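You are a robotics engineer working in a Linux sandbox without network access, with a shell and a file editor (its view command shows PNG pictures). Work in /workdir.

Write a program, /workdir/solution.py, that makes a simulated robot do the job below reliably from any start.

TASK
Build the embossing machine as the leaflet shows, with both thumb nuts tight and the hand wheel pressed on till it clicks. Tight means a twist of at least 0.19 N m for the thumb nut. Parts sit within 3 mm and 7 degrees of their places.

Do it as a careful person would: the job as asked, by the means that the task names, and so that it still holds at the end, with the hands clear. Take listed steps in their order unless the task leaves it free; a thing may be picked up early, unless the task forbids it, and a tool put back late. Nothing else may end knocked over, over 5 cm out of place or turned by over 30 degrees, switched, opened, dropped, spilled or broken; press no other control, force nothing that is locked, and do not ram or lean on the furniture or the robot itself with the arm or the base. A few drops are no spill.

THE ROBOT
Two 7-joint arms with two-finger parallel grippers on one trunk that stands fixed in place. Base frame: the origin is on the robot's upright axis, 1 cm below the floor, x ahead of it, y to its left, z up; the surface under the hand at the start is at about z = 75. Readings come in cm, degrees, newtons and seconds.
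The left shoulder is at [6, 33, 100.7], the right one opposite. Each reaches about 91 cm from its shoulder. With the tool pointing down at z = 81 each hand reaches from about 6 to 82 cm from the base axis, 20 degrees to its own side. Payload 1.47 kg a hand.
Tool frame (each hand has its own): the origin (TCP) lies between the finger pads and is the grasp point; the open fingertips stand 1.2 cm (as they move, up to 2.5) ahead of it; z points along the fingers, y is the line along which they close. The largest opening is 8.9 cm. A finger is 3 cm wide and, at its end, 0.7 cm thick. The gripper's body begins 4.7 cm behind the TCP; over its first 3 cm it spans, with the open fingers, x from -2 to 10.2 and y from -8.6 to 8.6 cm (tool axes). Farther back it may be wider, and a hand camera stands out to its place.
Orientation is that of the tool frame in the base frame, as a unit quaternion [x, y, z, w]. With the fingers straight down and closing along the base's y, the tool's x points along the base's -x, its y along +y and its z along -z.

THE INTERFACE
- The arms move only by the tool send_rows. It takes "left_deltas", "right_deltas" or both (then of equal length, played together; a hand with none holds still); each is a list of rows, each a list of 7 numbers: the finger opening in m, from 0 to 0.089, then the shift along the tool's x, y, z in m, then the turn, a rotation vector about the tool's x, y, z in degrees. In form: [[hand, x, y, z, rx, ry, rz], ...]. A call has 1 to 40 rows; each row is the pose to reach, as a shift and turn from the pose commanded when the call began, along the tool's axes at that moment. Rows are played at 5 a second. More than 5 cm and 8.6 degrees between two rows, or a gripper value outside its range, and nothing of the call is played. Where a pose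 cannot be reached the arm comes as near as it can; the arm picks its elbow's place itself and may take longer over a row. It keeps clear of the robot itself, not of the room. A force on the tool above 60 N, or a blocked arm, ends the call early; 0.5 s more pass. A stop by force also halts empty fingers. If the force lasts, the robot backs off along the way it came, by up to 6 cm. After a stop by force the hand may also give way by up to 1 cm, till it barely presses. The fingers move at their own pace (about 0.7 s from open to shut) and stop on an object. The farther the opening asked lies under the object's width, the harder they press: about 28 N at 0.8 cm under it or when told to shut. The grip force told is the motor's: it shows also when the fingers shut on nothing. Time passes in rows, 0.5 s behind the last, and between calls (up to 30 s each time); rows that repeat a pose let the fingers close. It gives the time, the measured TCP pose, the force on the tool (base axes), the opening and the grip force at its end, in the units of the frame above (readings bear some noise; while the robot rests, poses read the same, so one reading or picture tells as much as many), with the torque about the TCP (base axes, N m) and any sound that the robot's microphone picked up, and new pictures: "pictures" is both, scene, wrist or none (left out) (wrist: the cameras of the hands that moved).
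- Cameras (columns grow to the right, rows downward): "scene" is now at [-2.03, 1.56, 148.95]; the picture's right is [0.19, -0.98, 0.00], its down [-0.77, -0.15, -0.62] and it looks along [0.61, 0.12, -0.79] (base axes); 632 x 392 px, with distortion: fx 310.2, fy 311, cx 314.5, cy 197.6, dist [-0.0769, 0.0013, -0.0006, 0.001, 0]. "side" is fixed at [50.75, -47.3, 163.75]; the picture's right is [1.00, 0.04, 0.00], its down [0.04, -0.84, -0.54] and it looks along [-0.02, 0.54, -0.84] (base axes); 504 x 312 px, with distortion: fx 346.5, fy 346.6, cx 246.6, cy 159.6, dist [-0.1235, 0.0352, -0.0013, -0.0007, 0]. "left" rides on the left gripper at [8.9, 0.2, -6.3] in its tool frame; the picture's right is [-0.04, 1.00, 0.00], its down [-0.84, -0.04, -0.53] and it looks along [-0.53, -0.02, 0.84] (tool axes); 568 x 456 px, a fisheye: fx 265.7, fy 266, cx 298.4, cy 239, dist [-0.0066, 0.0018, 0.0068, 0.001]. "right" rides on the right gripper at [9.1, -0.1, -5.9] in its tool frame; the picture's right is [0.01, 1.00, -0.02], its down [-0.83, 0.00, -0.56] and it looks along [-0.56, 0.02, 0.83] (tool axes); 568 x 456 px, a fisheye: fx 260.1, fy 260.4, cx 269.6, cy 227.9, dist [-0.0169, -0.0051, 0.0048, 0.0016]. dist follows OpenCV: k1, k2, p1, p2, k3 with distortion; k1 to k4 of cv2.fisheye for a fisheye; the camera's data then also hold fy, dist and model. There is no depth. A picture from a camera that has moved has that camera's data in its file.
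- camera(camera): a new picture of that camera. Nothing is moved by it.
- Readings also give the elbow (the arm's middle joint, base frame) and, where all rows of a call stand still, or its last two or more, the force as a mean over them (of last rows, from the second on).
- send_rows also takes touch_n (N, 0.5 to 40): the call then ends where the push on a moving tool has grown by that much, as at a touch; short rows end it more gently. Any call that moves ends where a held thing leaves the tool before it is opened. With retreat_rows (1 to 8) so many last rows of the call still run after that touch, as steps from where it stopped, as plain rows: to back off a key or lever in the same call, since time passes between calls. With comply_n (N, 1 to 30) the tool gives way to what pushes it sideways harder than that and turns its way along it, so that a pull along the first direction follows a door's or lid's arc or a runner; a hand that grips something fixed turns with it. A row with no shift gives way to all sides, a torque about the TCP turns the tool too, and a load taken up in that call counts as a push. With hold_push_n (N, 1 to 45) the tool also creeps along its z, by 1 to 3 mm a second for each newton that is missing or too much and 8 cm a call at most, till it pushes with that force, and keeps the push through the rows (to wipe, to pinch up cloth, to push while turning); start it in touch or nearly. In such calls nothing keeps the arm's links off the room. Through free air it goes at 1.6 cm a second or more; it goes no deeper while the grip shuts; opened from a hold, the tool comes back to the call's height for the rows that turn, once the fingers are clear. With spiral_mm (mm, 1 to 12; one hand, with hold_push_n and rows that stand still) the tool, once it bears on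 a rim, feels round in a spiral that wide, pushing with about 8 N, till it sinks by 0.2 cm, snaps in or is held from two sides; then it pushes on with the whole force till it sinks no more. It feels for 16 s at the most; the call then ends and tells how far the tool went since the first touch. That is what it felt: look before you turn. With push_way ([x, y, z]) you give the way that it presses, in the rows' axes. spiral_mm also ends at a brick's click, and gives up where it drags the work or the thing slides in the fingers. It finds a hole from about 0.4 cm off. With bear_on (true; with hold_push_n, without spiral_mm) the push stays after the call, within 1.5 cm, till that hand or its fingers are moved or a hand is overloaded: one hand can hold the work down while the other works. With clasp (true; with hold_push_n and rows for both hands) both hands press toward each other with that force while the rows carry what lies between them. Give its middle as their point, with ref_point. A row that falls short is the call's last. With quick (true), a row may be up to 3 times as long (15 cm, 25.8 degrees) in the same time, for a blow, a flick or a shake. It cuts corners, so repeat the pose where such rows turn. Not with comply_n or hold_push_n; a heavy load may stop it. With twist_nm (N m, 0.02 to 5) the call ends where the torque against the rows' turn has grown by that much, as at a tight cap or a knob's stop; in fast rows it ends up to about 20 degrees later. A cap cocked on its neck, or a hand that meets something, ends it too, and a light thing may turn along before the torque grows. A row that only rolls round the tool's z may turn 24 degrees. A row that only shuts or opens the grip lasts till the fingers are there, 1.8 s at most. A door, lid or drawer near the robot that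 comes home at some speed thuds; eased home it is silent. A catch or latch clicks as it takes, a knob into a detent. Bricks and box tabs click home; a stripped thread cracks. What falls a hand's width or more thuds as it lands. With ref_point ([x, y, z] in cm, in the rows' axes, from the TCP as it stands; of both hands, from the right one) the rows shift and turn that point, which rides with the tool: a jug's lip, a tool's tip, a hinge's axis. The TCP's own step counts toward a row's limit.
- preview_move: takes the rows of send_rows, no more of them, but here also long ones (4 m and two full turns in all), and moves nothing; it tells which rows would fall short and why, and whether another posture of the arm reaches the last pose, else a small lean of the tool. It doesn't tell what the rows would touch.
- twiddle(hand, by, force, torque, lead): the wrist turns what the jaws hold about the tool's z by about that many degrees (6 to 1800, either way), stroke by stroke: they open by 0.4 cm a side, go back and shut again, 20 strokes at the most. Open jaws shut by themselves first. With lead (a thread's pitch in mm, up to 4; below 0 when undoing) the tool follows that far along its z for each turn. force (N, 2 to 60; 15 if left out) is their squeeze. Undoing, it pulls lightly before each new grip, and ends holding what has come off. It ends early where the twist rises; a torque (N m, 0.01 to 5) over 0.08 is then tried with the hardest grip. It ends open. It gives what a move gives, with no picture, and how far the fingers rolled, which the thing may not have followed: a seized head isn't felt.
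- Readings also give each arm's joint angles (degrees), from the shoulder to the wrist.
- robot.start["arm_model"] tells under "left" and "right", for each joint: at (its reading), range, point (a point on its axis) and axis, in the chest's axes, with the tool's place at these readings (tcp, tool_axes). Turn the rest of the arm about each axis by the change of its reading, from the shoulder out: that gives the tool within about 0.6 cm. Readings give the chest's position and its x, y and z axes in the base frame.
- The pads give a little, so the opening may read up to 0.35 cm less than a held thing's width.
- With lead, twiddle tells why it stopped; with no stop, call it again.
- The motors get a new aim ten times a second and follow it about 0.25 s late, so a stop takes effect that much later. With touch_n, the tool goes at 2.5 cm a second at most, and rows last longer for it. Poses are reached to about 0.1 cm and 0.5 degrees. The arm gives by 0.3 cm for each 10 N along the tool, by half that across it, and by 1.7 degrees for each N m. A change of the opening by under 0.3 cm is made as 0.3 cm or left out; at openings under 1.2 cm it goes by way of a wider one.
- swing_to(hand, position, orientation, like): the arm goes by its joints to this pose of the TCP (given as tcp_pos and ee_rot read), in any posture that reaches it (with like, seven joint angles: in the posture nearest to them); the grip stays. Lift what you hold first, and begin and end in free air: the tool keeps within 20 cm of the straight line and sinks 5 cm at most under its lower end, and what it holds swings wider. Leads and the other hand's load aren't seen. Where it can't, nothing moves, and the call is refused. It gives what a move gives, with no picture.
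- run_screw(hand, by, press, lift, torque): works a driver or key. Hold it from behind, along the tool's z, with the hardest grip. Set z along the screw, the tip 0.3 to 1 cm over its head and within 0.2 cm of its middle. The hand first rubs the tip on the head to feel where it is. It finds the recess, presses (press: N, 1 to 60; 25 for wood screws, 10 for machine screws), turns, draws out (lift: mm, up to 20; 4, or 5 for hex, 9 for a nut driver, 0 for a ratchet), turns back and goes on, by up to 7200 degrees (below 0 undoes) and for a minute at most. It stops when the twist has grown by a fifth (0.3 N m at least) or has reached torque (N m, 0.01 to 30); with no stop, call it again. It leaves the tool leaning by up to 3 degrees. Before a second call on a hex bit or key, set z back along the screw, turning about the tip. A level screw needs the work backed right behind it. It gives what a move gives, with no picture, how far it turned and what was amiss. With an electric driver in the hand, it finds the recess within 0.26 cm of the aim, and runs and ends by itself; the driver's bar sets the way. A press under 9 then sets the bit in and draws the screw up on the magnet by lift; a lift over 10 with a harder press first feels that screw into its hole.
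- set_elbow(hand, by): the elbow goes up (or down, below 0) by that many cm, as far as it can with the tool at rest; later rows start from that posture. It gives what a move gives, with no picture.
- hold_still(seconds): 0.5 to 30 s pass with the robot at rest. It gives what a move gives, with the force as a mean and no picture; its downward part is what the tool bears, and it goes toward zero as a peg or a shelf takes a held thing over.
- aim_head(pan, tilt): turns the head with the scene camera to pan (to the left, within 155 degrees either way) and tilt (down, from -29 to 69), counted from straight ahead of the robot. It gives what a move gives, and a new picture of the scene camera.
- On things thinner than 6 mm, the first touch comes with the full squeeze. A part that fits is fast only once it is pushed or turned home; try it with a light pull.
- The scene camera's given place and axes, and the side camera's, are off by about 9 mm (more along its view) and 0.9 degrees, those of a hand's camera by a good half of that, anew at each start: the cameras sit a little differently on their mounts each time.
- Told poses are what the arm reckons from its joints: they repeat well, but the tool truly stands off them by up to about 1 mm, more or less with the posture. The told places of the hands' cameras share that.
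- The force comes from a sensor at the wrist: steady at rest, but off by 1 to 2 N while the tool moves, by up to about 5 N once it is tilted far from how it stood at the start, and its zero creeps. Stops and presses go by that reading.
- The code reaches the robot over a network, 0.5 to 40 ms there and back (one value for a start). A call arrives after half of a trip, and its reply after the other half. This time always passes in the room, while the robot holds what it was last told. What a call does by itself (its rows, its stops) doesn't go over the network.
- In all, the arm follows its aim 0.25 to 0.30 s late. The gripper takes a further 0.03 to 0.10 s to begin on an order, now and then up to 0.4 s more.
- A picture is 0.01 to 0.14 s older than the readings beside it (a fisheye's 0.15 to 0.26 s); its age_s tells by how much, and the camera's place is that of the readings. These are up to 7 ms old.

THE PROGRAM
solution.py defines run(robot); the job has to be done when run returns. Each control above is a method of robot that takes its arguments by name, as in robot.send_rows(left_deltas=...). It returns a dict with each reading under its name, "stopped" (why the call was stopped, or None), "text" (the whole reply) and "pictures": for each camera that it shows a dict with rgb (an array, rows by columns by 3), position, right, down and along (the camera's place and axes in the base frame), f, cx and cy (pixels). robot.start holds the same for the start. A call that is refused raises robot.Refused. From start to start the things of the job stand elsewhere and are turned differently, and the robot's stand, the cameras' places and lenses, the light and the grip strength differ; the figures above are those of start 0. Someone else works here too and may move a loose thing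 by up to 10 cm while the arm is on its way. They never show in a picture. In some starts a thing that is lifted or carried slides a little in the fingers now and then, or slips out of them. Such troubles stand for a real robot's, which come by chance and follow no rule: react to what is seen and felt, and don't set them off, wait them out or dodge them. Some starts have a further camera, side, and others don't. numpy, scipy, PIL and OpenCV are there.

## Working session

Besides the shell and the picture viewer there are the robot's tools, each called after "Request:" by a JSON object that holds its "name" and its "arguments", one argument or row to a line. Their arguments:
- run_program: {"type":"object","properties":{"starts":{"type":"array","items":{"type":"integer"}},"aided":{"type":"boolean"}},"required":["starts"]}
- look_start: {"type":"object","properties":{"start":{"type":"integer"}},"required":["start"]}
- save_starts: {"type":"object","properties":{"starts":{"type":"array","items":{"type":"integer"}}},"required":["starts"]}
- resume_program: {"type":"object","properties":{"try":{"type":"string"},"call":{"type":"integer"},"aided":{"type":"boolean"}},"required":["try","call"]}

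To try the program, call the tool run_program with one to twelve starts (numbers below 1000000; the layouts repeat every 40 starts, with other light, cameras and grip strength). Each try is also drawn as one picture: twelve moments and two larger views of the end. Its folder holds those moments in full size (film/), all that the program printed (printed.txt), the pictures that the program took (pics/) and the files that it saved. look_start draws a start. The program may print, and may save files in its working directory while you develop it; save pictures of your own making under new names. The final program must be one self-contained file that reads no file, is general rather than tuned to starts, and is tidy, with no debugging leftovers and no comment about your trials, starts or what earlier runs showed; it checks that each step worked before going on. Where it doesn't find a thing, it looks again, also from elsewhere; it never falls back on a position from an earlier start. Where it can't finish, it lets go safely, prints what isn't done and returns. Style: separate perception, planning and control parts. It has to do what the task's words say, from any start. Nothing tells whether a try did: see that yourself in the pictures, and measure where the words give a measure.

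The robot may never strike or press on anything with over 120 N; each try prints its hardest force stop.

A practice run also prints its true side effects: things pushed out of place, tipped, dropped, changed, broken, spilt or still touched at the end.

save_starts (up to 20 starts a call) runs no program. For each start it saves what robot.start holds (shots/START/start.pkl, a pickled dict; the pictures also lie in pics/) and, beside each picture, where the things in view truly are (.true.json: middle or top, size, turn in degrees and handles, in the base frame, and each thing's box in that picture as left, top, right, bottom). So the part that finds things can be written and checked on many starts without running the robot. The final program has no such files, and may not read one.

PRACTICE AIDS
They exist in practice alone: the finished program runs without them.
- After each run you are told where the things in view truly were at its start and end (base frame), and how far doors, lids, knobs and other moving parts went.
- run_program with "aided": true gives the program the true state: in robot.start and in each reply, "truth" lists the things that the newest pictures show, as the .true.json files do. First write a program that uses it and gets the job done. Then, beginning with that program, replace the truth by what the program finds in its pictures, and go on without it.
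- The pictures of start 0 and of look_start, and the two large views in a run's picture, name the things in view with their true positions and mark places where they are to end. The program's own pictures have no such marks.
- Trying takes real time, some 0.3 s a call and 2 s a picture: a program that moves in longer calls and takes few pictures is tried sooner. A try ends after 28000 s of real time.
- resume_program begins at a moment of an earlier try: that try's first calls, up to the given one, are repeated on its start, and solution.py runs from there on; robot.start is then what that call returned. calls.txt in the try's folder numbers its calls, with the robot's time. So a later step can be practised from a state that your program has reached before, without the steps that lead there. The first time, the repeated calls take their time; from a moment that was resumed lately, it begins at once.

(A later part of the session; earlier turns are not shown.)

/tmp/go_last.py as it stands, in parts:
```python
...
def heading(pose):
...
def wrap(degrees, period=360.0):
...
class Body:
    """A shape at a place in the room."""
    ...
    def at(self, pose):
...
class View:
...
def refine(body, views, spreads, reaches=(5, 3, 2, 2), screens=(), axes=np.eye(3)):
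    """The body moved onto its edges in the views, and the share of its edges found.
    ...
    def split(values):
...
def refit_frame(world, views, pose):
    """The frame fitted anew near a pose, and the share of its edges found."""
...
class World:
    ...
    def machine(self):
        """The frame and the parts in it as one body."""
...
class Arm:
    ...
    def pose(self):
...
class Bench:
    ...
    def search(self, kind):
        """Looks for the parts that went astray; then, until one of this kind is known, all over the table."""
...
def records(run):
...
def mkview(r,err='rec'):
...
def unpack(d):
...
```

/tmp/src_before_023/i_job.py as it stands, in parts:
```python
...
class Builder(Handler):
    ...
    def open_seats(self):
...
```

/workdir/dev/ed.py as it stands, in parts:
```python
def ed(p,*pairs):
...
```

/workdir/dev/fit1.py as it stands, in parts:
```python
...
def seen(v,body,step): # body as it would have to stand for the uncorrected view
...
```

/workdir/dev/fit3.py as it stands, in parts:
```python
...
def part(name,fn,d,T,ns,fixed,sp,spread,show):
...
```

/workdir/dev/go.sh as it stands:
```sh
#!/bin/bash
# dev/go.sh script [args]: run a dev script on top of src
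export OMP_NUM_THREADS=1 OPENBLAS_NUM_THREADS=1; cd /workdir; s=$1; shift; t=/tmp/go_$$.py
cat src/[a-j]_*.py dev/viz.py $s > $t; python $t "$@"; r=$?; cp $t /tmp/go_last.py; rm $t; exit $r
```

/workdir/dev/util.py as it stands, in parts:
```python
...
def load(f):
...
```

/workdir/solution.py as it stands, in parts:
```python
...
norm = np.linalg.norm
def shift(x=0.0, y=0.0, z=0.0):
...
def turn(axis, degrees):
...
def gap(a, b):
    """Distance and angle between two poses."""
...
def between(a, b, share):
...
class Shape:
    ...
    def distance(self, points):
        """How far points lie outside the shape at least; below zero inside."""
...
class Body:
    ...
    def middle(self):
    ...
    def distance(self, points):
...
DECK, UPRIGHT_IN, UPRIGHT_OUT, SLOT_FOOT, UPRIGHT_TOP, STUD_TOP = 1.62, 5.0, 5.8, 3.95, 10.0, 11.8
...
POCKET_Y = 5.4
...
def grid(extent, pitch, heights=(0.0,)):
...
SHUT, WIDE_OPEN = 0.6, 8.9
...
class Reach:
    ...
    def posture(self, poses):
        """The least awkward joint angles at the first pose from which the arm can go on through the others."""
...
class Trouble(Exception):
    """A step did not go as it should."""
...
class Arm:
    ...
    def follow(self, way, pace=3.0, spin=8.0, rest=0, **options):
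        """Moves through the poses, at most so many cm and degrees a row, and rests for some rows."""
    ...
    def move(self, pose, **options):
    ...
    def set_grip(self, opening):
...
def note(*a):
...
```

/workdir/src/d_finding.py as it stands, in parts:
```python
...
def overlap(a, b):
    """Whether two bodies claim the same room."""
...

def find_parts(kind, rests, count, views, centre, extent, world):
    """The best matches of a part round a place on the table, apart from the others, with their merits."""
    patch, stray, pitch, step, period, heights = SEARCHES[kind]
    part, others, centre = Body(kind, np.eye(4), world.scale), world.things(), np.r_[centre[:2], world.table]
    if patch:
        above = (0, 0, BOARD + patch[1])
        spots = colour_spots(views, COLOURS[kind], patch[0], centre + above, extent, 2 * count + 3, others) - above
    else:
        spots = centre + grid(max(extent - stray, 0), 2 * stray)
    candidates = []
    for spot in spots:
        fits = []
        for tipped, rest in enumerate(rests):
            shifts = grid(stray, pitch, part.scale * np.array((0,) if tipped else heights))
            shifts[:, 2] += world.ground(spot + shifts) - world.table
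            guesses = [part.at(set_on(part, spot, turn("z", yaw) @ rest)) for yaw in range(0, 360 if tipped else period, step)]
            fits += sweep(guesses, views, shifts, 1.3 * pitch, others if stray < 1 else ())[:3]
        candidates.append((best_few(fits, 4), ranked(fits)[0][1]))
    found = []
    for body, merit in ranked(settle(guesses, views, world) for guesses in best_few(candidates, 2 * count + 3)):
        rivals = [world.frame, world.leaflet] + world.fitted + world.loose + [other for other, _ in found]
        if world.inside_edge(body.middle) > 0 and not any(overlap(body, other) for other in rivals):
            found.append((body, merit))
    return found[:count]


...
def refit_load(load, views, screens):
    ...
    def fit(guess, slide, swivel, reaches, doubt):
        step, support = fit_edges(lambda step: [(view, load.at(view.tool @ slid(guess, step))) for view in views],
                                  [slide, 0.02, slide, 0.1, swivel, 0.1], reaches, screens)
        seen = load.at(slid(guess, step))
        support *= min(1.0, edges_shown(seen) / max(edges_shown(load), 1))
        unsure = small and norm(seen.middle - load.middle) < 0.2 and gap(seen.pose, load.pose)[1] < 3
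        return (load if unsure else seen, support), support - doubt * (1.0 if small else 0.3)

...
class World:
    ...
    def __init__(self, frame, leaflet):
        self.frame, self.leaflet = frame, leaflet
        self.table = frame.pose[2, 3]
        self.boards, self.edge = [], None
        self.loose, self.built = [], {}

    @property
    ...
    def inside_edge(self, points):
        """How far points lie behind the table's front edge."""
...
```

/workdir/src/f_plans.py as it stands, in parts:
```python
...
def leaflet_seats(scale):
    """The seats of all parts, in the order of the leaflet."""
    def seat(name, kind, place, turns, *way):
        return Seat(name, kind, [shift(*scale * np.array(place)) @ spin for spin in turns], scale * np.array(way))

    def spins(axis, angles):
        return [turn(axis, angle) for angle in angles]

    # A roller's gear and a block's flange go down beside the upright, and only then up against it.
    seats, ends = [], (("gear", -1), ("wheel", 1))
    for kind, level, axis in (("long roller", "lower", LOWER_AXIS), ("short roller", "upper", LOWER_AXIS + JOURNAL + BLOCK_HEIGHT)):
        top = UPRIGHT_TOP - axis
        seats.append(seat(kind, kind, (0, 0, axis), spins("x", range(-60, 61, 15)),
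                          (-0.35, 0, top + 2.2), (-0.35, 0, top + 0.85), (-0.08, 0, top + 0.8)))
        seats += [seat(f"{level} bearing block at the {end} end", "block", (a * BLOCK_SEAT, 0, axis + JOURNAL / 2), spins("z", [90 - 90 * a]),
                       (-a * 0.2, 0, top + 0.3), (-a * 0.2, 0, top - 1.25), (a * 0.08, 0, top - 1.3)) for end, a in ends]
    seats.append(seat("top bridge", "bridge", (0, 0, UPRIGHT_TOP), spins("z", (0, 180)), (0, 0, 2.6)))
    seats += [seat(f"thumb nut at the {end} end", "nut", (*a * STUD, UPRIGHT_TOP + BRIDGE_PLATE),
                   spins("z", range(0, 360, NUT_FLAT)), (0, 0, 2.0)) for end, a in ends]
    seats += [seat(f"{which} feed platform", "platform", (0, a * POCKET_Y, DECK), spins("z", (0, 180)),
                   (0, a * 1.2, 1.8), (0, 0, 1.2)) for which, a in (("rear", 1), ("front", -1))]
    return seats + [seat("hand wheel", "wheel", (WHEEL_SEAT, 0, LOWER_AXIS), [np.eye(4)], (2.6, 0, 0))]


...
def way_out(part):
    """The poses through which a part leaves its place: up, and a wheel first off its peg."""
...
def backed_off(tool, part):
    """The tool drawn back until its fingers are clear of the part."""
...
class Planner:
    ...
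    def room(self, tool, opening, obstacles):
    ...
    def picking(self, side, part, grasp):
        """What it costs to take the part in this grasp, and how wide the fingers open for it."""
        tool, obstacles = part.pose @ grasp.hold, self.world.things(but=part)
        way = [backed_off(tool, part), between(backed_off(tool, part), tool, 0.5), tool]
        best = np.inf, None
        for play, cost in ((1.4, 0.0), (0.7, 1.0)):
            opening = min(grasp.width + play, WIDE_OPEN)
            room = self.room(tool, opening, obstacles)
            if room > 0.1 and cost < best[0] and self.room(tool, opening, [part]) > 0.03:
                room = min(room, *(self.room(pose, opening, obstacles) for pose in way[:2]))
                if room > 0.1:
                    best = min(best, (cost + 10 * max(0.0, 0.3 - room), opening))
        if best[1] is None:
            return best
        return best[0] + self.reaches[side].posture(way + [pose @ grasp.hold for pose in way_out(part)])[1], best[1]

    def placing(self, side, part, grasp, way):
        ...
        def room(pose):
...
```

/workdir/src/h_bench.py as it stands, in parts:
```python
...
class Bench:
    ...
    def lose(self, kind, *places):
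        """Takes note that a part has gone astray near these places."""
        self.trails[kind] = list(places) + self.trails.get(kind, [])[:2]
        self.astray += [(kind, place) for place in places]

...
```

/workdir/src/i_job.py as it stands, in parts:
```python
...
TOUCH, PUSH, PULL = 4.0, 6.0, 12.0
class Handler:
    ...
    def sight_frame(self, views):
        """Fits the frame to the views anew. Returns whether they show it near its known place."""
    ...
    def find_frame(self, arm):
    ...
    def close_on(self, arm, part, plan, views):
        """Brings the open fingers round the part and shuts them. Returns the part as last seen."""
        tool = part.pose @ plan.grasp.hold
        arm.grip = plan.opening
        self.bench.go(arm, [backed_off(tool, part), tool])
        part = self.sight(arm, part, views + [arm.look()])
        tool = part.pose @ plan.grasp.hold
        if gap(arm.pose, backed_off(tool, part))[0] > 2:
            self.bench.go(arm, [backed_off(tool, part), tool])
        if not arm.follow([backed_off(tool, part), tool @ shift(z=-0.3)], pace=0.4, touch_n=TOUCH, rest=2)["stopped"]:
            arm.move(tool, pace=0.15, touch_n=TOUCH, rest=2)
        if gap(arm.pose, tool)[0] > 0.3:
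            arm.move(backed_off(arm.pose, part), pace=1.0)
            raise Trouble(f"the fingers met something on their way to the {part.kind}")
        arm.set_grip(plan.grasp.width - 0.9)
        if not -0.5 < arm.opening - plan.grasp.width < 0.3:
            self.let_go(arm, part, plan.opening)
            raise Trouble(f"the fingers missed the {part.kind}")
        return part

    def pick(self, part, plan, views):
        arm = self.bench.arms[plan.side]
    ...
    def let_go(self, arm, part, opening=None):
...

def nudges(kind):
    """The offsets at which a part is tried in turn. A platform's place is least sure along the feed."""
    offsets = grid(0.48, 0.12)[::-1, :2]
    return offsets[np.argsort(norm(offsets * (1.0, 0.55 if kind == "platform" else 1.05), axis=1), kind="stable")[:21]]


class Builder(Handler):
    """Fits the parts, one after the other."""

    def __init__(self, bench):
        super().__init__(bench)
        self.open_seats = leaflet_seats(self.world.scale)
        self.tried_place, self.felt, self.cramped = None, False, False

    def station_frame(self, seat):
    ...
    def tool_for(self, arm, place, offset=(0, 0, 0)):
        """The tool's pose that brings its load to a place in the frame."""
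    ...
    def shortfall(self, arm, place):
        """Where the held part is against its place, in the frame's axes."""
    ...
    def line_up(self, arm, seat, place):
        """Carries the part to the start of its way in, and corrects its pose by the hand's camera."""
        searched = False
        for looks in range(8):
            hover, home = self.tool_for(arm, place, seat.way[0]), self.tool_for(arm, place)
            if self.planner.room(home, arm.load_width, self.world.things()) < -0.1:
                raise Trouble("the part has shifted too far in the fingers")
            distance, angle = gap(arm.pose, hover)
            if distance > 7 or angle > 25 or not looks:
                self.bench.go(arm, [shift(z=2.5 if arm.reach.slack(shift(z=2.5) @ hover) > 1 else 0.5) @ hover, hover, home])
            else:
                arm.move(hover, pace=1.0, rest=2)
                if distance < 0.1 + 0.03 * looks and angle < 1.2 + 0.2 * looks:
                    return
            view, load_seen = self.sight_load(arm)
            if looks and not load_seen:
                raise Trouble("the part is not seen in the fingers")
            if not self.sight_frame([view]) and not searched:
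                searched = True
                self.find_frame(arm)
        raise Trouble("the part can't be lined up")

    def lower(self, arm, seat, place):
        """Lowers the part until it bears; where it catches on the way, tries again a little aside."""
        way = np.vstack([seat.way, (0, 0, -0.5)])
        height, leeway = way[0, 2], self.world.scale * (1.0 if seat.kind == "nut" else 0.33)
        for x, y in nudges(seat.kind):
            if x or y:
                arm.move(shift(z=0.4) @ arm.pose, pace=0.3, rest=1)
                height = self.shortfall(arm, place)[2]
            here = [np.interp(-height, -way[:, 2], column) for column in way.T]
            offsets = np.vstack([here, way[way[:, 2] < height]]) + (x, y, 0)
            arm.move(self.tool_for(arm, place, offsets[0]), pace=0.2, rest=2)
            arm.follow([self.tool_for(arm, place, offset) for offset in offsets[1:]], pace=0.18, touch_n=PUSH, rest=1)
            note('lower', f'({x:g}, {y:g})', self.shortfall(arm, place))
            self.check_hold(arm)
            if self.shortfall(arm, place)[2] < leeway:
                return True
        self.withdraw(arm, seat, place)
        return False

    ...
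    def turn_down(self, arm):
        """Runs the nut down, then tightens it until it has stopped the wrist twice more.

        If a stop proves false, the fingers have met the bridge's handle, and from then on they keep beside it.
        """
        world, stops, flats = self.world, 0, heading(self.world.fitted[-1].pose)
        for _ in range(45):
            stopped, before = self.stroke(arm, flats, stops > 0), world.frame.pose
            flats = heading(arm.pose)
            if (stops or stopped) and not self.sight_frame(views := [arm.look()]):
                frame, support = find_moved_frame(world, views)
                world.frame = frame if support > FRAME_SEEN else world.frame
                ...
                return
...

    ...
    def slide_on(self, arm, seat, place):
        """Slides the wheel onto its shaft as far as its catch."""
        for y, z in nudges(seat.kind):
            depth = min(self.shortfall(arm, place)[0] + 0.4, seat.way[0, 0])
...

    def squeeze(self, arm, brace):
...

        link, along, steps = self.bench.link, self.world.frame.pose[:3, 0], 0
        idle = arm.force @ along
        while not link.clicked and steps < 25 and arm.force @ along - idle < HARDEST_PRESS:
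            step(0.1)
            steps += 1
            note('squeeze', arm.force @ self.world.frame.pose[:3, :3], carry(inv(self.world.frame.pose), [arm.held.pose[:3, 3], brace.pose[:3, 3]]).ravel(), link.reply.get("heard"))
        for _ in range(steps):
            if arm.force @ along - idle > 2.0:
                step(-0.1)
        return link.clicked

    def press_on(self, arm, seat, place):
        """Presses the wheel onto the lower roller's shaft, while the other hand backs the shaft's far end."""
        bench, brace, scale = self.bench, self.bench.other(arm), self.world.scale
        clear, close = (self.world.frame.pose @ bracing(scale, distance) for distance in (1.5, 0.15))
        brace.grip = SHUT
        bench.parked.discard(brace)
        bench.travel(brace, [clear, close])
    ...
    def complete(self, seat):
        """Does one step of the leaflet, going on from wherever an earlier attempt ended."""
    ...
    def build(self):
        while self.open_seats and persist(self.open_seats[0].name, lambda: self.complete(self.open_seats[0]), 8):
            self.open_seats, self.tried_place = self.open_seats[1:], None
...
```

```bash
cd /workdir && cat > /tmp/ph.py <<'E'
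import re
rows=[]
ims=[]
for d in sorted(glob.glob('runs/02[4-6]_*')):
    run=d[5:]; lastview=None; idx=[]
    for l in open(d+'/log.txt'):
        m=re.search(r' camera .* view (\d+)',l)
        if m: lastview=int(m.group(1))
        if 'platform hover' in l: idx.append((lastview,l.split()[2]))
    if not idx: continue
    R=records(run)
    for n,which in idx:
        r=R[n]; w=unpack(r['state']); T=[t for t in r['truth'] or [] if t['name']=='embosser frame']
        if not T: continue
        t=T[0]
        def V(k):
            v=mkview(R[k]); a=R[k+1]['state']['arms'][v.tag]['load'] if k<n else R[k]['state']['arms'][v.tag]['load']
            if a: v.riders.append(Body(a[0],v.tool@a[1],a[2]))
            return v
        v,v0=V(n),V(n-1)
        def err(b): return np.r_[((np.array(t['centre'])-w.frame.at(b.pose).middle)@w.frame.pose[:3,:3])[:2]*(1,1 if which=='rear' else -1),wrap(t['yaw']-heading(b.pose),90)]
        prior=unpack(R[n-1]['state']).frame
        a=refit_frame(w,[v],w.frame.pose)[0]
        b=refit_frame(w,[v0,v],w.frame.pose)[0]
        c=refine(w.machine.at(b.pose),[v0,v],[1,1,0.02,0,0,5],(4,3,2,2),w.loose)[0]
        e=refine(prior,[v0,v],[1,1,0.02,0,0,5],(3,2,2),w.loose+w.fitted)[0]
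        f=refine(b,[v0,v],[1,1,0.3,0,0,5],(4,3,2,2),w.loose+w.fitted)[0]
        rows.append(np.r_[err(prior),err(a),err(b),err(c),err(e),err(f)]); print(run,which,n,rows[-1].round(2))
rows=np.array(rows); print('median',np.median(rows,0)); print('mad',1.48*np.median(abs(rows-np.median(rows,0)),0))
E
time dev/go.sh /tmp/ph.py | sed -E 's/ +/ /g'
```

```text
024_start10 rear 102 [ 0.07 0.02 -0.13 -0.08 0.17 0.11 -0.08 0.15 0.01 -0.04 0.14 0.26 -0.02 0.13 -0.41 -0.05 0.09 -0.12]
024_start10 front 113 [ 0.01 0.16 0.07 0.07 0.34 -0.21 0.07 0.34 -0.13 0.06 0.33 -0.03 -0.01 0.09 0.59 0.05 0.31 -0.04]
024_start11 rear 87 [-0.07 -0. -0.25 -0.1 0.19 -0.11 -0.11 0.17 -0.28 -0.12 0.16 -0.32 -0.11 0. -0.29 -0.12 0.16 -0.37]
024_start11 front 93 [-0.07 -0.16 -0.08 -0.07 -0.25 -0.31 -0.06 -0.25 -0.45 -0.09 -0.12 -0.17 -0.06 -0.26 -0.45 -0.06 -0.27 -0.47]
024_start14 rear 97 [ 0.08 0.17 -1.6 -0.08 0.03 -1.27 0.01 0.02 -0.2 -0.02 0. -0.44 -0.13 0.18 -2.03 0.02 0.08 -0.09]
024_start14 front 104 [ 0.02 0.01 -0.29 -0.09 -0.23 0.36 0.01 -0.11 -0.61 -0.03 -0.03 -0.36 0.01 -0.1 -0.6 0.01 -0.11 -0.61]
024_start26 rear 107 [-0.06 0.03 0.24 -0.02 0.01 0.85 -0.03 -0. 0.66 -0.09 -0.03 0.05 -0.03 0.01 0.68 -0.05 -0.01 0.49]
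024_start38 rear 91 [ 0.06 0.09 0.46 0.05 0.08 0.82 -0. 0.08 0.29 -0. 0.06 0.31 -0.01 0.08 0.23 -0.01 0.1 0.21]
024_start38 rear 94 [ 0.01 -0.04 0.23 -0.01 0.03 -0.35 -0.02 0.04 -0.46 0.02 0.01 0.32 0.02 -0.02 0.5 -0.02 0.07 -0.29]
024_start38 front 101 [-0.06 0.18 0.4 0.01 0.03 0.13 0.05 0.06 -0.23 0.03 0.04 0.03 0. 0.14 0.34 0.06 0.12 -0.08]
024_start39 rear 108 [ 0.05 0.02 -0.12 -0.06 0.15 -0.92 -0.02 0.1 -0.48 -0.02 0.1 -0.45 0. 0.07 -0.21 -0.03 0.14 -0.49]
024_start39 front 119 [-0. -0.07 0.11 0.07 0.06 -0.76 0.07 0.1 -0.48 0.04 0.09 -0.17 0.02 -0.08 -0.13 0.08 0.14 -0.53]
025_start1 rear 103 [-0.02 0.12 0.03 0.06 0.22 -0.02 0.08 0.19 0.36 0.01 0.19 -0.37 0.05 0.19 0.03 0.07 0.22 0.22]
025_start1 front 109 [ 0.01 -0.15 0.53 -0.08 -0.01 -0.06 -0.14 0.03 -0.43 -0.16 -0. -0.19 -0.09 -0.01 0.32 -0.11 0.11 -0.63]
025_start15 rear 113 [ 0.07 -0.06 0.11 0.04 -0.01 0.04 0.02 -0. -0.08 0.02 -0.01 -0.06 0.07 -0.03 0.41 0.01 0.03 0.06]
025_start15 front 120 [ 0.02 -0.01 -0.22 0. 0.08 0.23 0.04 0.08 -0.06 0.03 0.08 0.05 0.03 0.07 -0.05 0.03 0.1 0.13]
025_start26 rear 112 [-0.05 0.07 -0.13 -0.04 0.07 0.04 -0.05 0.08 -0. -0.03 0.07 0.14 -0.05 0.08 -0.01 -0.05 0.07 0. ]
025_start26 front 118 [-0.03 -0.03 0.18 -0.07 0. 0.56 -0.05 0.02 0.18 -0.06 0.01 0.09 -0.07 0.01 0.36 -0.05 0.02 0.18]
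026_start12 rear 105 [ 0.01 0.04 -0.41 0.04 0.08 -1.05 0.08 0.05 -0.33 0.03 0.03 -0.8 0.06 0.06 -0.51 0.07 0.08 -0.42]
026_start12 front 112 [-0.06 -0.04 -0.13 0.07 0.11 -1.31 0.04 0.12 -1.12 0.04 0.11 -1.22 -0.06 -0.04 -0.1 0.05 0.14 -1.19]
026_start13 rear 91 [-0.03 -0.02 -0.66 -0.05 0.09 -0.75 -0.05 0.1 -0.47 -0.03 0.09 -0.29 -0.02 -0.01 -0.2 -0.04 0.09 -0.42]
026_start13 front 97 [-0.03 -0.07 0.43 -0.08 0.2 -0.34 -0.07 0.18 -0.36 -0.04 0.18 -0.7 -0.06 -0.19 -0.44 -0.07 0.19 -0.44]
026_start14 rear 91 [ 0.05 0.05 0.23 0. -0.04 0.44 0.02 -0.03 0.34 0.03 -0.03 0.45 0.03 0.02 0.5 0.04 0.03 0.58]
026_start14 front 97 [ 0.05 -0.04 0.11 -0. -0.16 0.23 -0.02 -0.16 0.24 -0.05 -0.12 0.48 -0.02 -0.04 0.27 -0.02 -0.14 0.24]
026_start17 rear 94 [ 0.05 0.12 -0.61 -0. 0.01 -0.6 -0.01 0.02 -0.81 0.03 0.02 -0.48 0. 0.06 -0.67 -0.03 0.04 -0.91]
026_start17 rear 96 [-0.03 0.1 -0.74 -0.08 0.09 -1.31 -0.04 0.05 -0.93 0. 0.05 -0.48 -0.02 0.07 -0.71 -0.04 0.07 -0.94]
026_start17 front 102 [-0.01 -0.08 -0.44 0.09 0.05 -0.73 0.06 0.09 -0.71 0.08 0.09 -0.84 0.05 0.05 -0.54 0.06 0.1 -0.71]
026_start21 rear 88 [ 0.07 0.07 -0.38 0.06 0.13 -0.14 0.04 0.08 -0.25 0.05 0.06 -0.16 0.04 0.07 -0.18 0.03 0.08 -0.25]
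026_start21 front 94 [ 0.06 -0.07 -0.47 0.1 0.13 -0.86 0.08 0.09 -0.54 0.09 0.07 -0.61 0.06 -0.07 -0.36 0.08 0.07 -0.54]
026_start23 rear 161 [ 0.02 0.04 -0.24 -0. -0. -0.51 0.02 -0.04 -0.34 0.03 -0.04 -0.29 0.02 -0.03 -0.31 0.02 -0. -0.37]
026_start23 front 167 [ 0.04 -0.01 -0.39 -0.02 -0.08 -0.15 0.01 -0. -0.09 0.01 -0.01 -0.04 0.02 0. -0.1 0. -0.03 0.04]
026_start3 rear 104 [-0.13 -0.06 0.19 -0.06 0.03 0.74 0.04 0.09 0.81 0.05 0.08 0.77 -0.07 0.07 0.59 0.04 0.04 0.87]
026_start3 front 110 [-0.02 -0.03 0.5 -0.03 -0. -1.65 0.04 -0.01 -1.53 0.05 0. -1.59 0.06 -0.06 -0.86 0.04 0.04 -1.54]
026_start3 front 112 [-0.1 -0.08 -1.68 0.03 -0.02 -1.88 0.06 -0.06 -1.46 0.07 -0.06 -1.44 -0.09 -0.06 -1.46 0.05 -0.03 -1.5 ]
026_start3 front 120 [-0.08 -0.03 0.32 -0.24 -0.22 0.13 -0.22 -0.24 0. -0.22 -0.25 -0.02 -0.25 -0.04 0.59 -0.22 -0.22 -0.04]
026_start4 rear 114 [-0.03 0.09 -0.23 -0.05 0.12 0.09 -0.04 0.04 0.57 -0.06 0.04 0.51 -0.06 0.06 0.14 -0.06 0.11 0.59]
026_start4 front 120 [-0.01 -0.06 0.3 0.01 0.08 -0.43 -0. -0. -0.09 0.03 -0. -0.34 0.01 -0.02 -0.15 0.02 0.04 -0.3 ]
median [-0.002 -0.009 -0.119 -0.009 0.045 -0.146 0.007 0.048 -0.249 0.012 0.038 -0.171 -0.01 0.007 -0.132 0.012 0.073 -0.292]
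mad [0.072 0.08 0.439 0.08 0.074 0.559 0.063 0.078 0.366 0.05 0.069 0.401 0.066 0.087 0.565 0.069 0.057 0.476]
real	0m34.120s
user	0m33.365s
sys	0m0.678s
```

```bash
cd /workdir && PYTHONPATH=dev python - <<'E'
from ed import ed
ed('f_plans.py',
'''            if room > 0.1 and cost < best[0] and self.room(tool, opening, [part]) > 0.03:
''','''            if room > 0.1 and cost < best[0] and all(self.room(tool, width, [part]) > 0.03 for width in (opening, opening - play + 0.3)):
''',
'''        return best[0] + self.reaches[side].posture(way + [pose @ grasp.hold for pose in way_out(part)])[1], best[1]
''','''        mishaps = sum(np.less(gap(tool, failed), (1.5, 25)).all() for failed in self.world.failed_grips)
        return best[0] + 3 * mishaps + self.reaches[side].posture(way + [pose @ grasp.hold for pose in way_out(part)])[1], best[1]
''',
'(0, a * POCKET_Y, DECK), spins','(0, a * (POCKET_Y + 0.07), DECK), spins')
ed('f_plans.py','''all(self.room(tool, width, [part]) > 0.03 for width in (opening, opening - play + 0.3)):''',
'''all(self.room(tool, width, [part]) > 0.03 for width in (opening, nearly_shut)):''',
'''        best = np.inf, None
        for play''','''        best, nearly_shut = (np.inf, None), min(grasp.width + 0.3, WIDE_OPEN)
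        for play''')
ed('d_finding.py',
'''        if world.inside_edge(body.middle) > 0 and not any(overlap(body, other) for other in rivals):
''','''        if world.inside_edge(body.middle) > -2.5 and not is_post(body, world) and not any(overlap(body, other) for other in rivals):
''',
'''def find_parts(kind''','''def is_post(body, world):
    """Whether what looks like a block is the brass post that carries the hand wheel."""
    point = np.array([[*body.middle[:2], world.table + 3.0]])
    return body.kind == "block" and world.boards[1].distance(point)[0] < 1.0


def find_parts(kind''',
'gap(seen.pose, load.pose)[1] < 3\n','gap(seen.pose, load.pose)[1] < 5.5\n',
'''        self.loose, self.built = [], {}
''','''        self.loose, self.built, self.failed_grips = [], {}, []
''')
ed('h_bench.py','self.trails.get(kind, [])[:2]','self.trails.get(kind, [])[:4]')
ed('i_job.py',
('''        if not arm.follow([backed_off(tool, part), tool @ shift(z=-0.3)]''','''        return part

    def pick'''),
'''        idle = arm.force
        for pace in (0.4, 0.15):
            if not arm.follow([backed_off(tool, part), tool @ shift(z=-0.3)], pace=pace, touch_n=TOUCH, rest=2)["stopped"]:
                arm.move(tool, pace=0.15, touch_n=TOUCH, rest=2)
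            if gap(arm.pose, tool)[0] < 0.3 or norm(arm.force - idle) > TOUCH / 2:
                break
        self.world.failed_grips.append(tool)
        if gap(arm.pose, tool)[0] > 0.3:
            arm.move(backed_off(arm.pose, part), pace=1.0)
            raise Trouble(f"the fingers met something on their way to the {part.kind}")
        arm.set_grip(plan.grasp.width - 0.9)
        if not -0.5 < arm.opening - plan.grasp.width < 0.3:
            self.let_go(arm, part, plan.opening)
            raise Trouble(f"the fingers missed the {part.kind}")
        self.world.failed_grips.pop()
''',
('def nudges(kind):','class Builder'),
'''def nudges(kind):
    """The shifts and the turn by which a part is tried aside, the likeliest first. A platform's place is least sure."""
    steps = grid(0.48, 0.12, (0, -1.5, 1.5))[::-1]
    weights = (1.0, 0.55, 0.09) if kind == "platform" else (1.0, 1.05, 1.0)
    return steps[np.argsort(norm(steps * weights, axis=1), kind="stable")[:21]]


''',
'''        for x, y in nudges(seat.kind):
            if x or y:
''','''        for x, y, yaw in nudges(seat.kind):
            if x or y or yaw:
''',
'''            arm.move(self.tool_for(arm, place, offsets[0]), pace=0.2, rest=2)
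            arm.follow([self.tool_for(arm, place, offset) for offset in offsets[1:]], pace=0.18, touch_n=PUSH, rest=1)
            note('lower', f'({x:g}, {y:g})', self.shortfall(arm, place))
''','''            start, *onward = (self.tool_for(arm, place @ turn("z", yaw), offset) for offset in offsets)
            arm.move(start, pace=0.2, rest=2)
            arm.follow(onward, pace=0.18, touch_n=PUSH, rest=1)
            note('lower', f'({x:g}, {y:g}' + (f', {yaw:g})' if yaw else ')'), self.shortfall(arm, place))
''',
'for y, z in nudges(seat.kind):','for y, z, _ in nudges(seat.kind):',
'for _ in range(45):','for _ in range(75):',
'self.complete(self.open_seats[0]), 8)','self.complete(self.open_seats[0]), 12)',
'''        searched = False
        for looks in range(8):''','''        views, known, searched = [], self.world.frame, False
        for looks in range(8):''',
'''            if not self.sight_frame([view]) and not searched:
                searched = True
                self.find_frame(arm)
''','''            # A platform hides most of the frame, so what was seen of it before counts as well.
            views = (views[-1:] if seat.kind == "platform" else []) + [view]
            if not self.sight_frame(views) and not searched:
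                views, searched = [], True
                self.find_frame(arm)
            if seat.kind == "platform" and np.less(gap(known.pose, self.world.frame.pose), (0.4, 2.5)).all():
                self.world.frame = known.at(between(known.pose, self.world.frame.pose, 0.5))
''')
E
dev/build.sh && python dev/lint.py solution.py | grep -v "unused local"; python -c "
import solution as s
print(s.nudges('platform').tolist()); print(s.nudges('block').tolist())"; time dev/go.sh dev/p1.py 0 1 2 3 | tail -30
```

```text
unused: []
attrs? {'SOLVED', 'SWIVELS'}
[[0.0, 0.0, 0.0], [0.0, 0.12, 0.0], [0.0, -0.12, 0.0], [0.12, 0.0, 0.0], [-0.12, 0.0, 0.0], [0.0, 0.24, 0.0], [0.0, -0.24, 0.0], [0.0, 0.0, 1.5], [0.0, 0.0, -1.5], [0.12, 0.12, 0.0], [0.12, -0.12, 0.0], [-0.12, 0.12, 0.0], [-0.12, -0.12, 0.0], [0.0, 0.12, 1.5], [0.0, 0.12, -1.5], [0.0, -0.12, 1.5], [0.0, -0.12, -1.5], [0.12, 0.24, 0.0], [0.12, -0.24, 0.0], [-0.12, 0.24, 0.0], [-0.12, -0.24, 0.0]]
[[0.0, 0.0, 0.0], [0.12, 0.0, 0.0], [-0.12, 0.0, 0.0], [0.0, 0.12, 0.0], [0.0, -0.12, 0.0], [0.12, 0.12, 0.0], [0.12, -0.12, 0.0], [-0.12, 0.12, 0.0], [-0.12, -0.12, 0.0], [0.24, 0.0, 0.0], [-0.24, 0.0, 0.0], [0.0, 0.24, 0.0], [0.0, -0.24, 0.0], [0.24, 0.12, 0.0], [0.24, -0.12, 0.0], [-0.24, 0.12, 0.0], [-0.24, -0.12, 0.0], [0.12, 0.24, 0.0], [0.12, -0.24, 0.0], [-0.12, 0.24, 0.0], [-0.12, -0.24, 0.0]]
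0 F [63. 19.] -129 <-> [50. 13.] -129 [7.2 0. ] m5.2 l lo L0, bl L2, bl R2, sh L0, bl R2, bl[r0] L2, br L0, nu L1, nu R0, pl R1, pl R1, wh L1, 5s
1 F [71.  9.] -118 <-> [61.  5.] -83 [17.8  0. ] m-0.5 l lo L0, bl R3, bl R4, sh L0, bl[r1] L2, bl[r1] R2, br L1, nu R1, nu[plr7][r8] R1, pl[r1] L2, <-> [63.  6.] -83 [0. 0.] m1.7 l pl R1, wh R1, 6s
2 F [ 57. -13.] -122 lo R0, bl R2, bl R4, sh L0, bl[r0] R2, bl[r1] L3, br R0, nu R0, nu R0, pl R1, pl R1, wh R1, 4s
3 F [73.  7.] -104 <-> [58.  3.] -99 [100.   0.] m0.9 l lo L0, bl R2, bl R2, sh L0, bl R2, bl R2, br L0, nu R0, nu R0, pl R3, pl R2, <-> [59.  3.] -99 [0. 0.] m1.9 l wh R1, 3s
real	0m19.613s
user	0m19.529s
sys	0m0.081s
```

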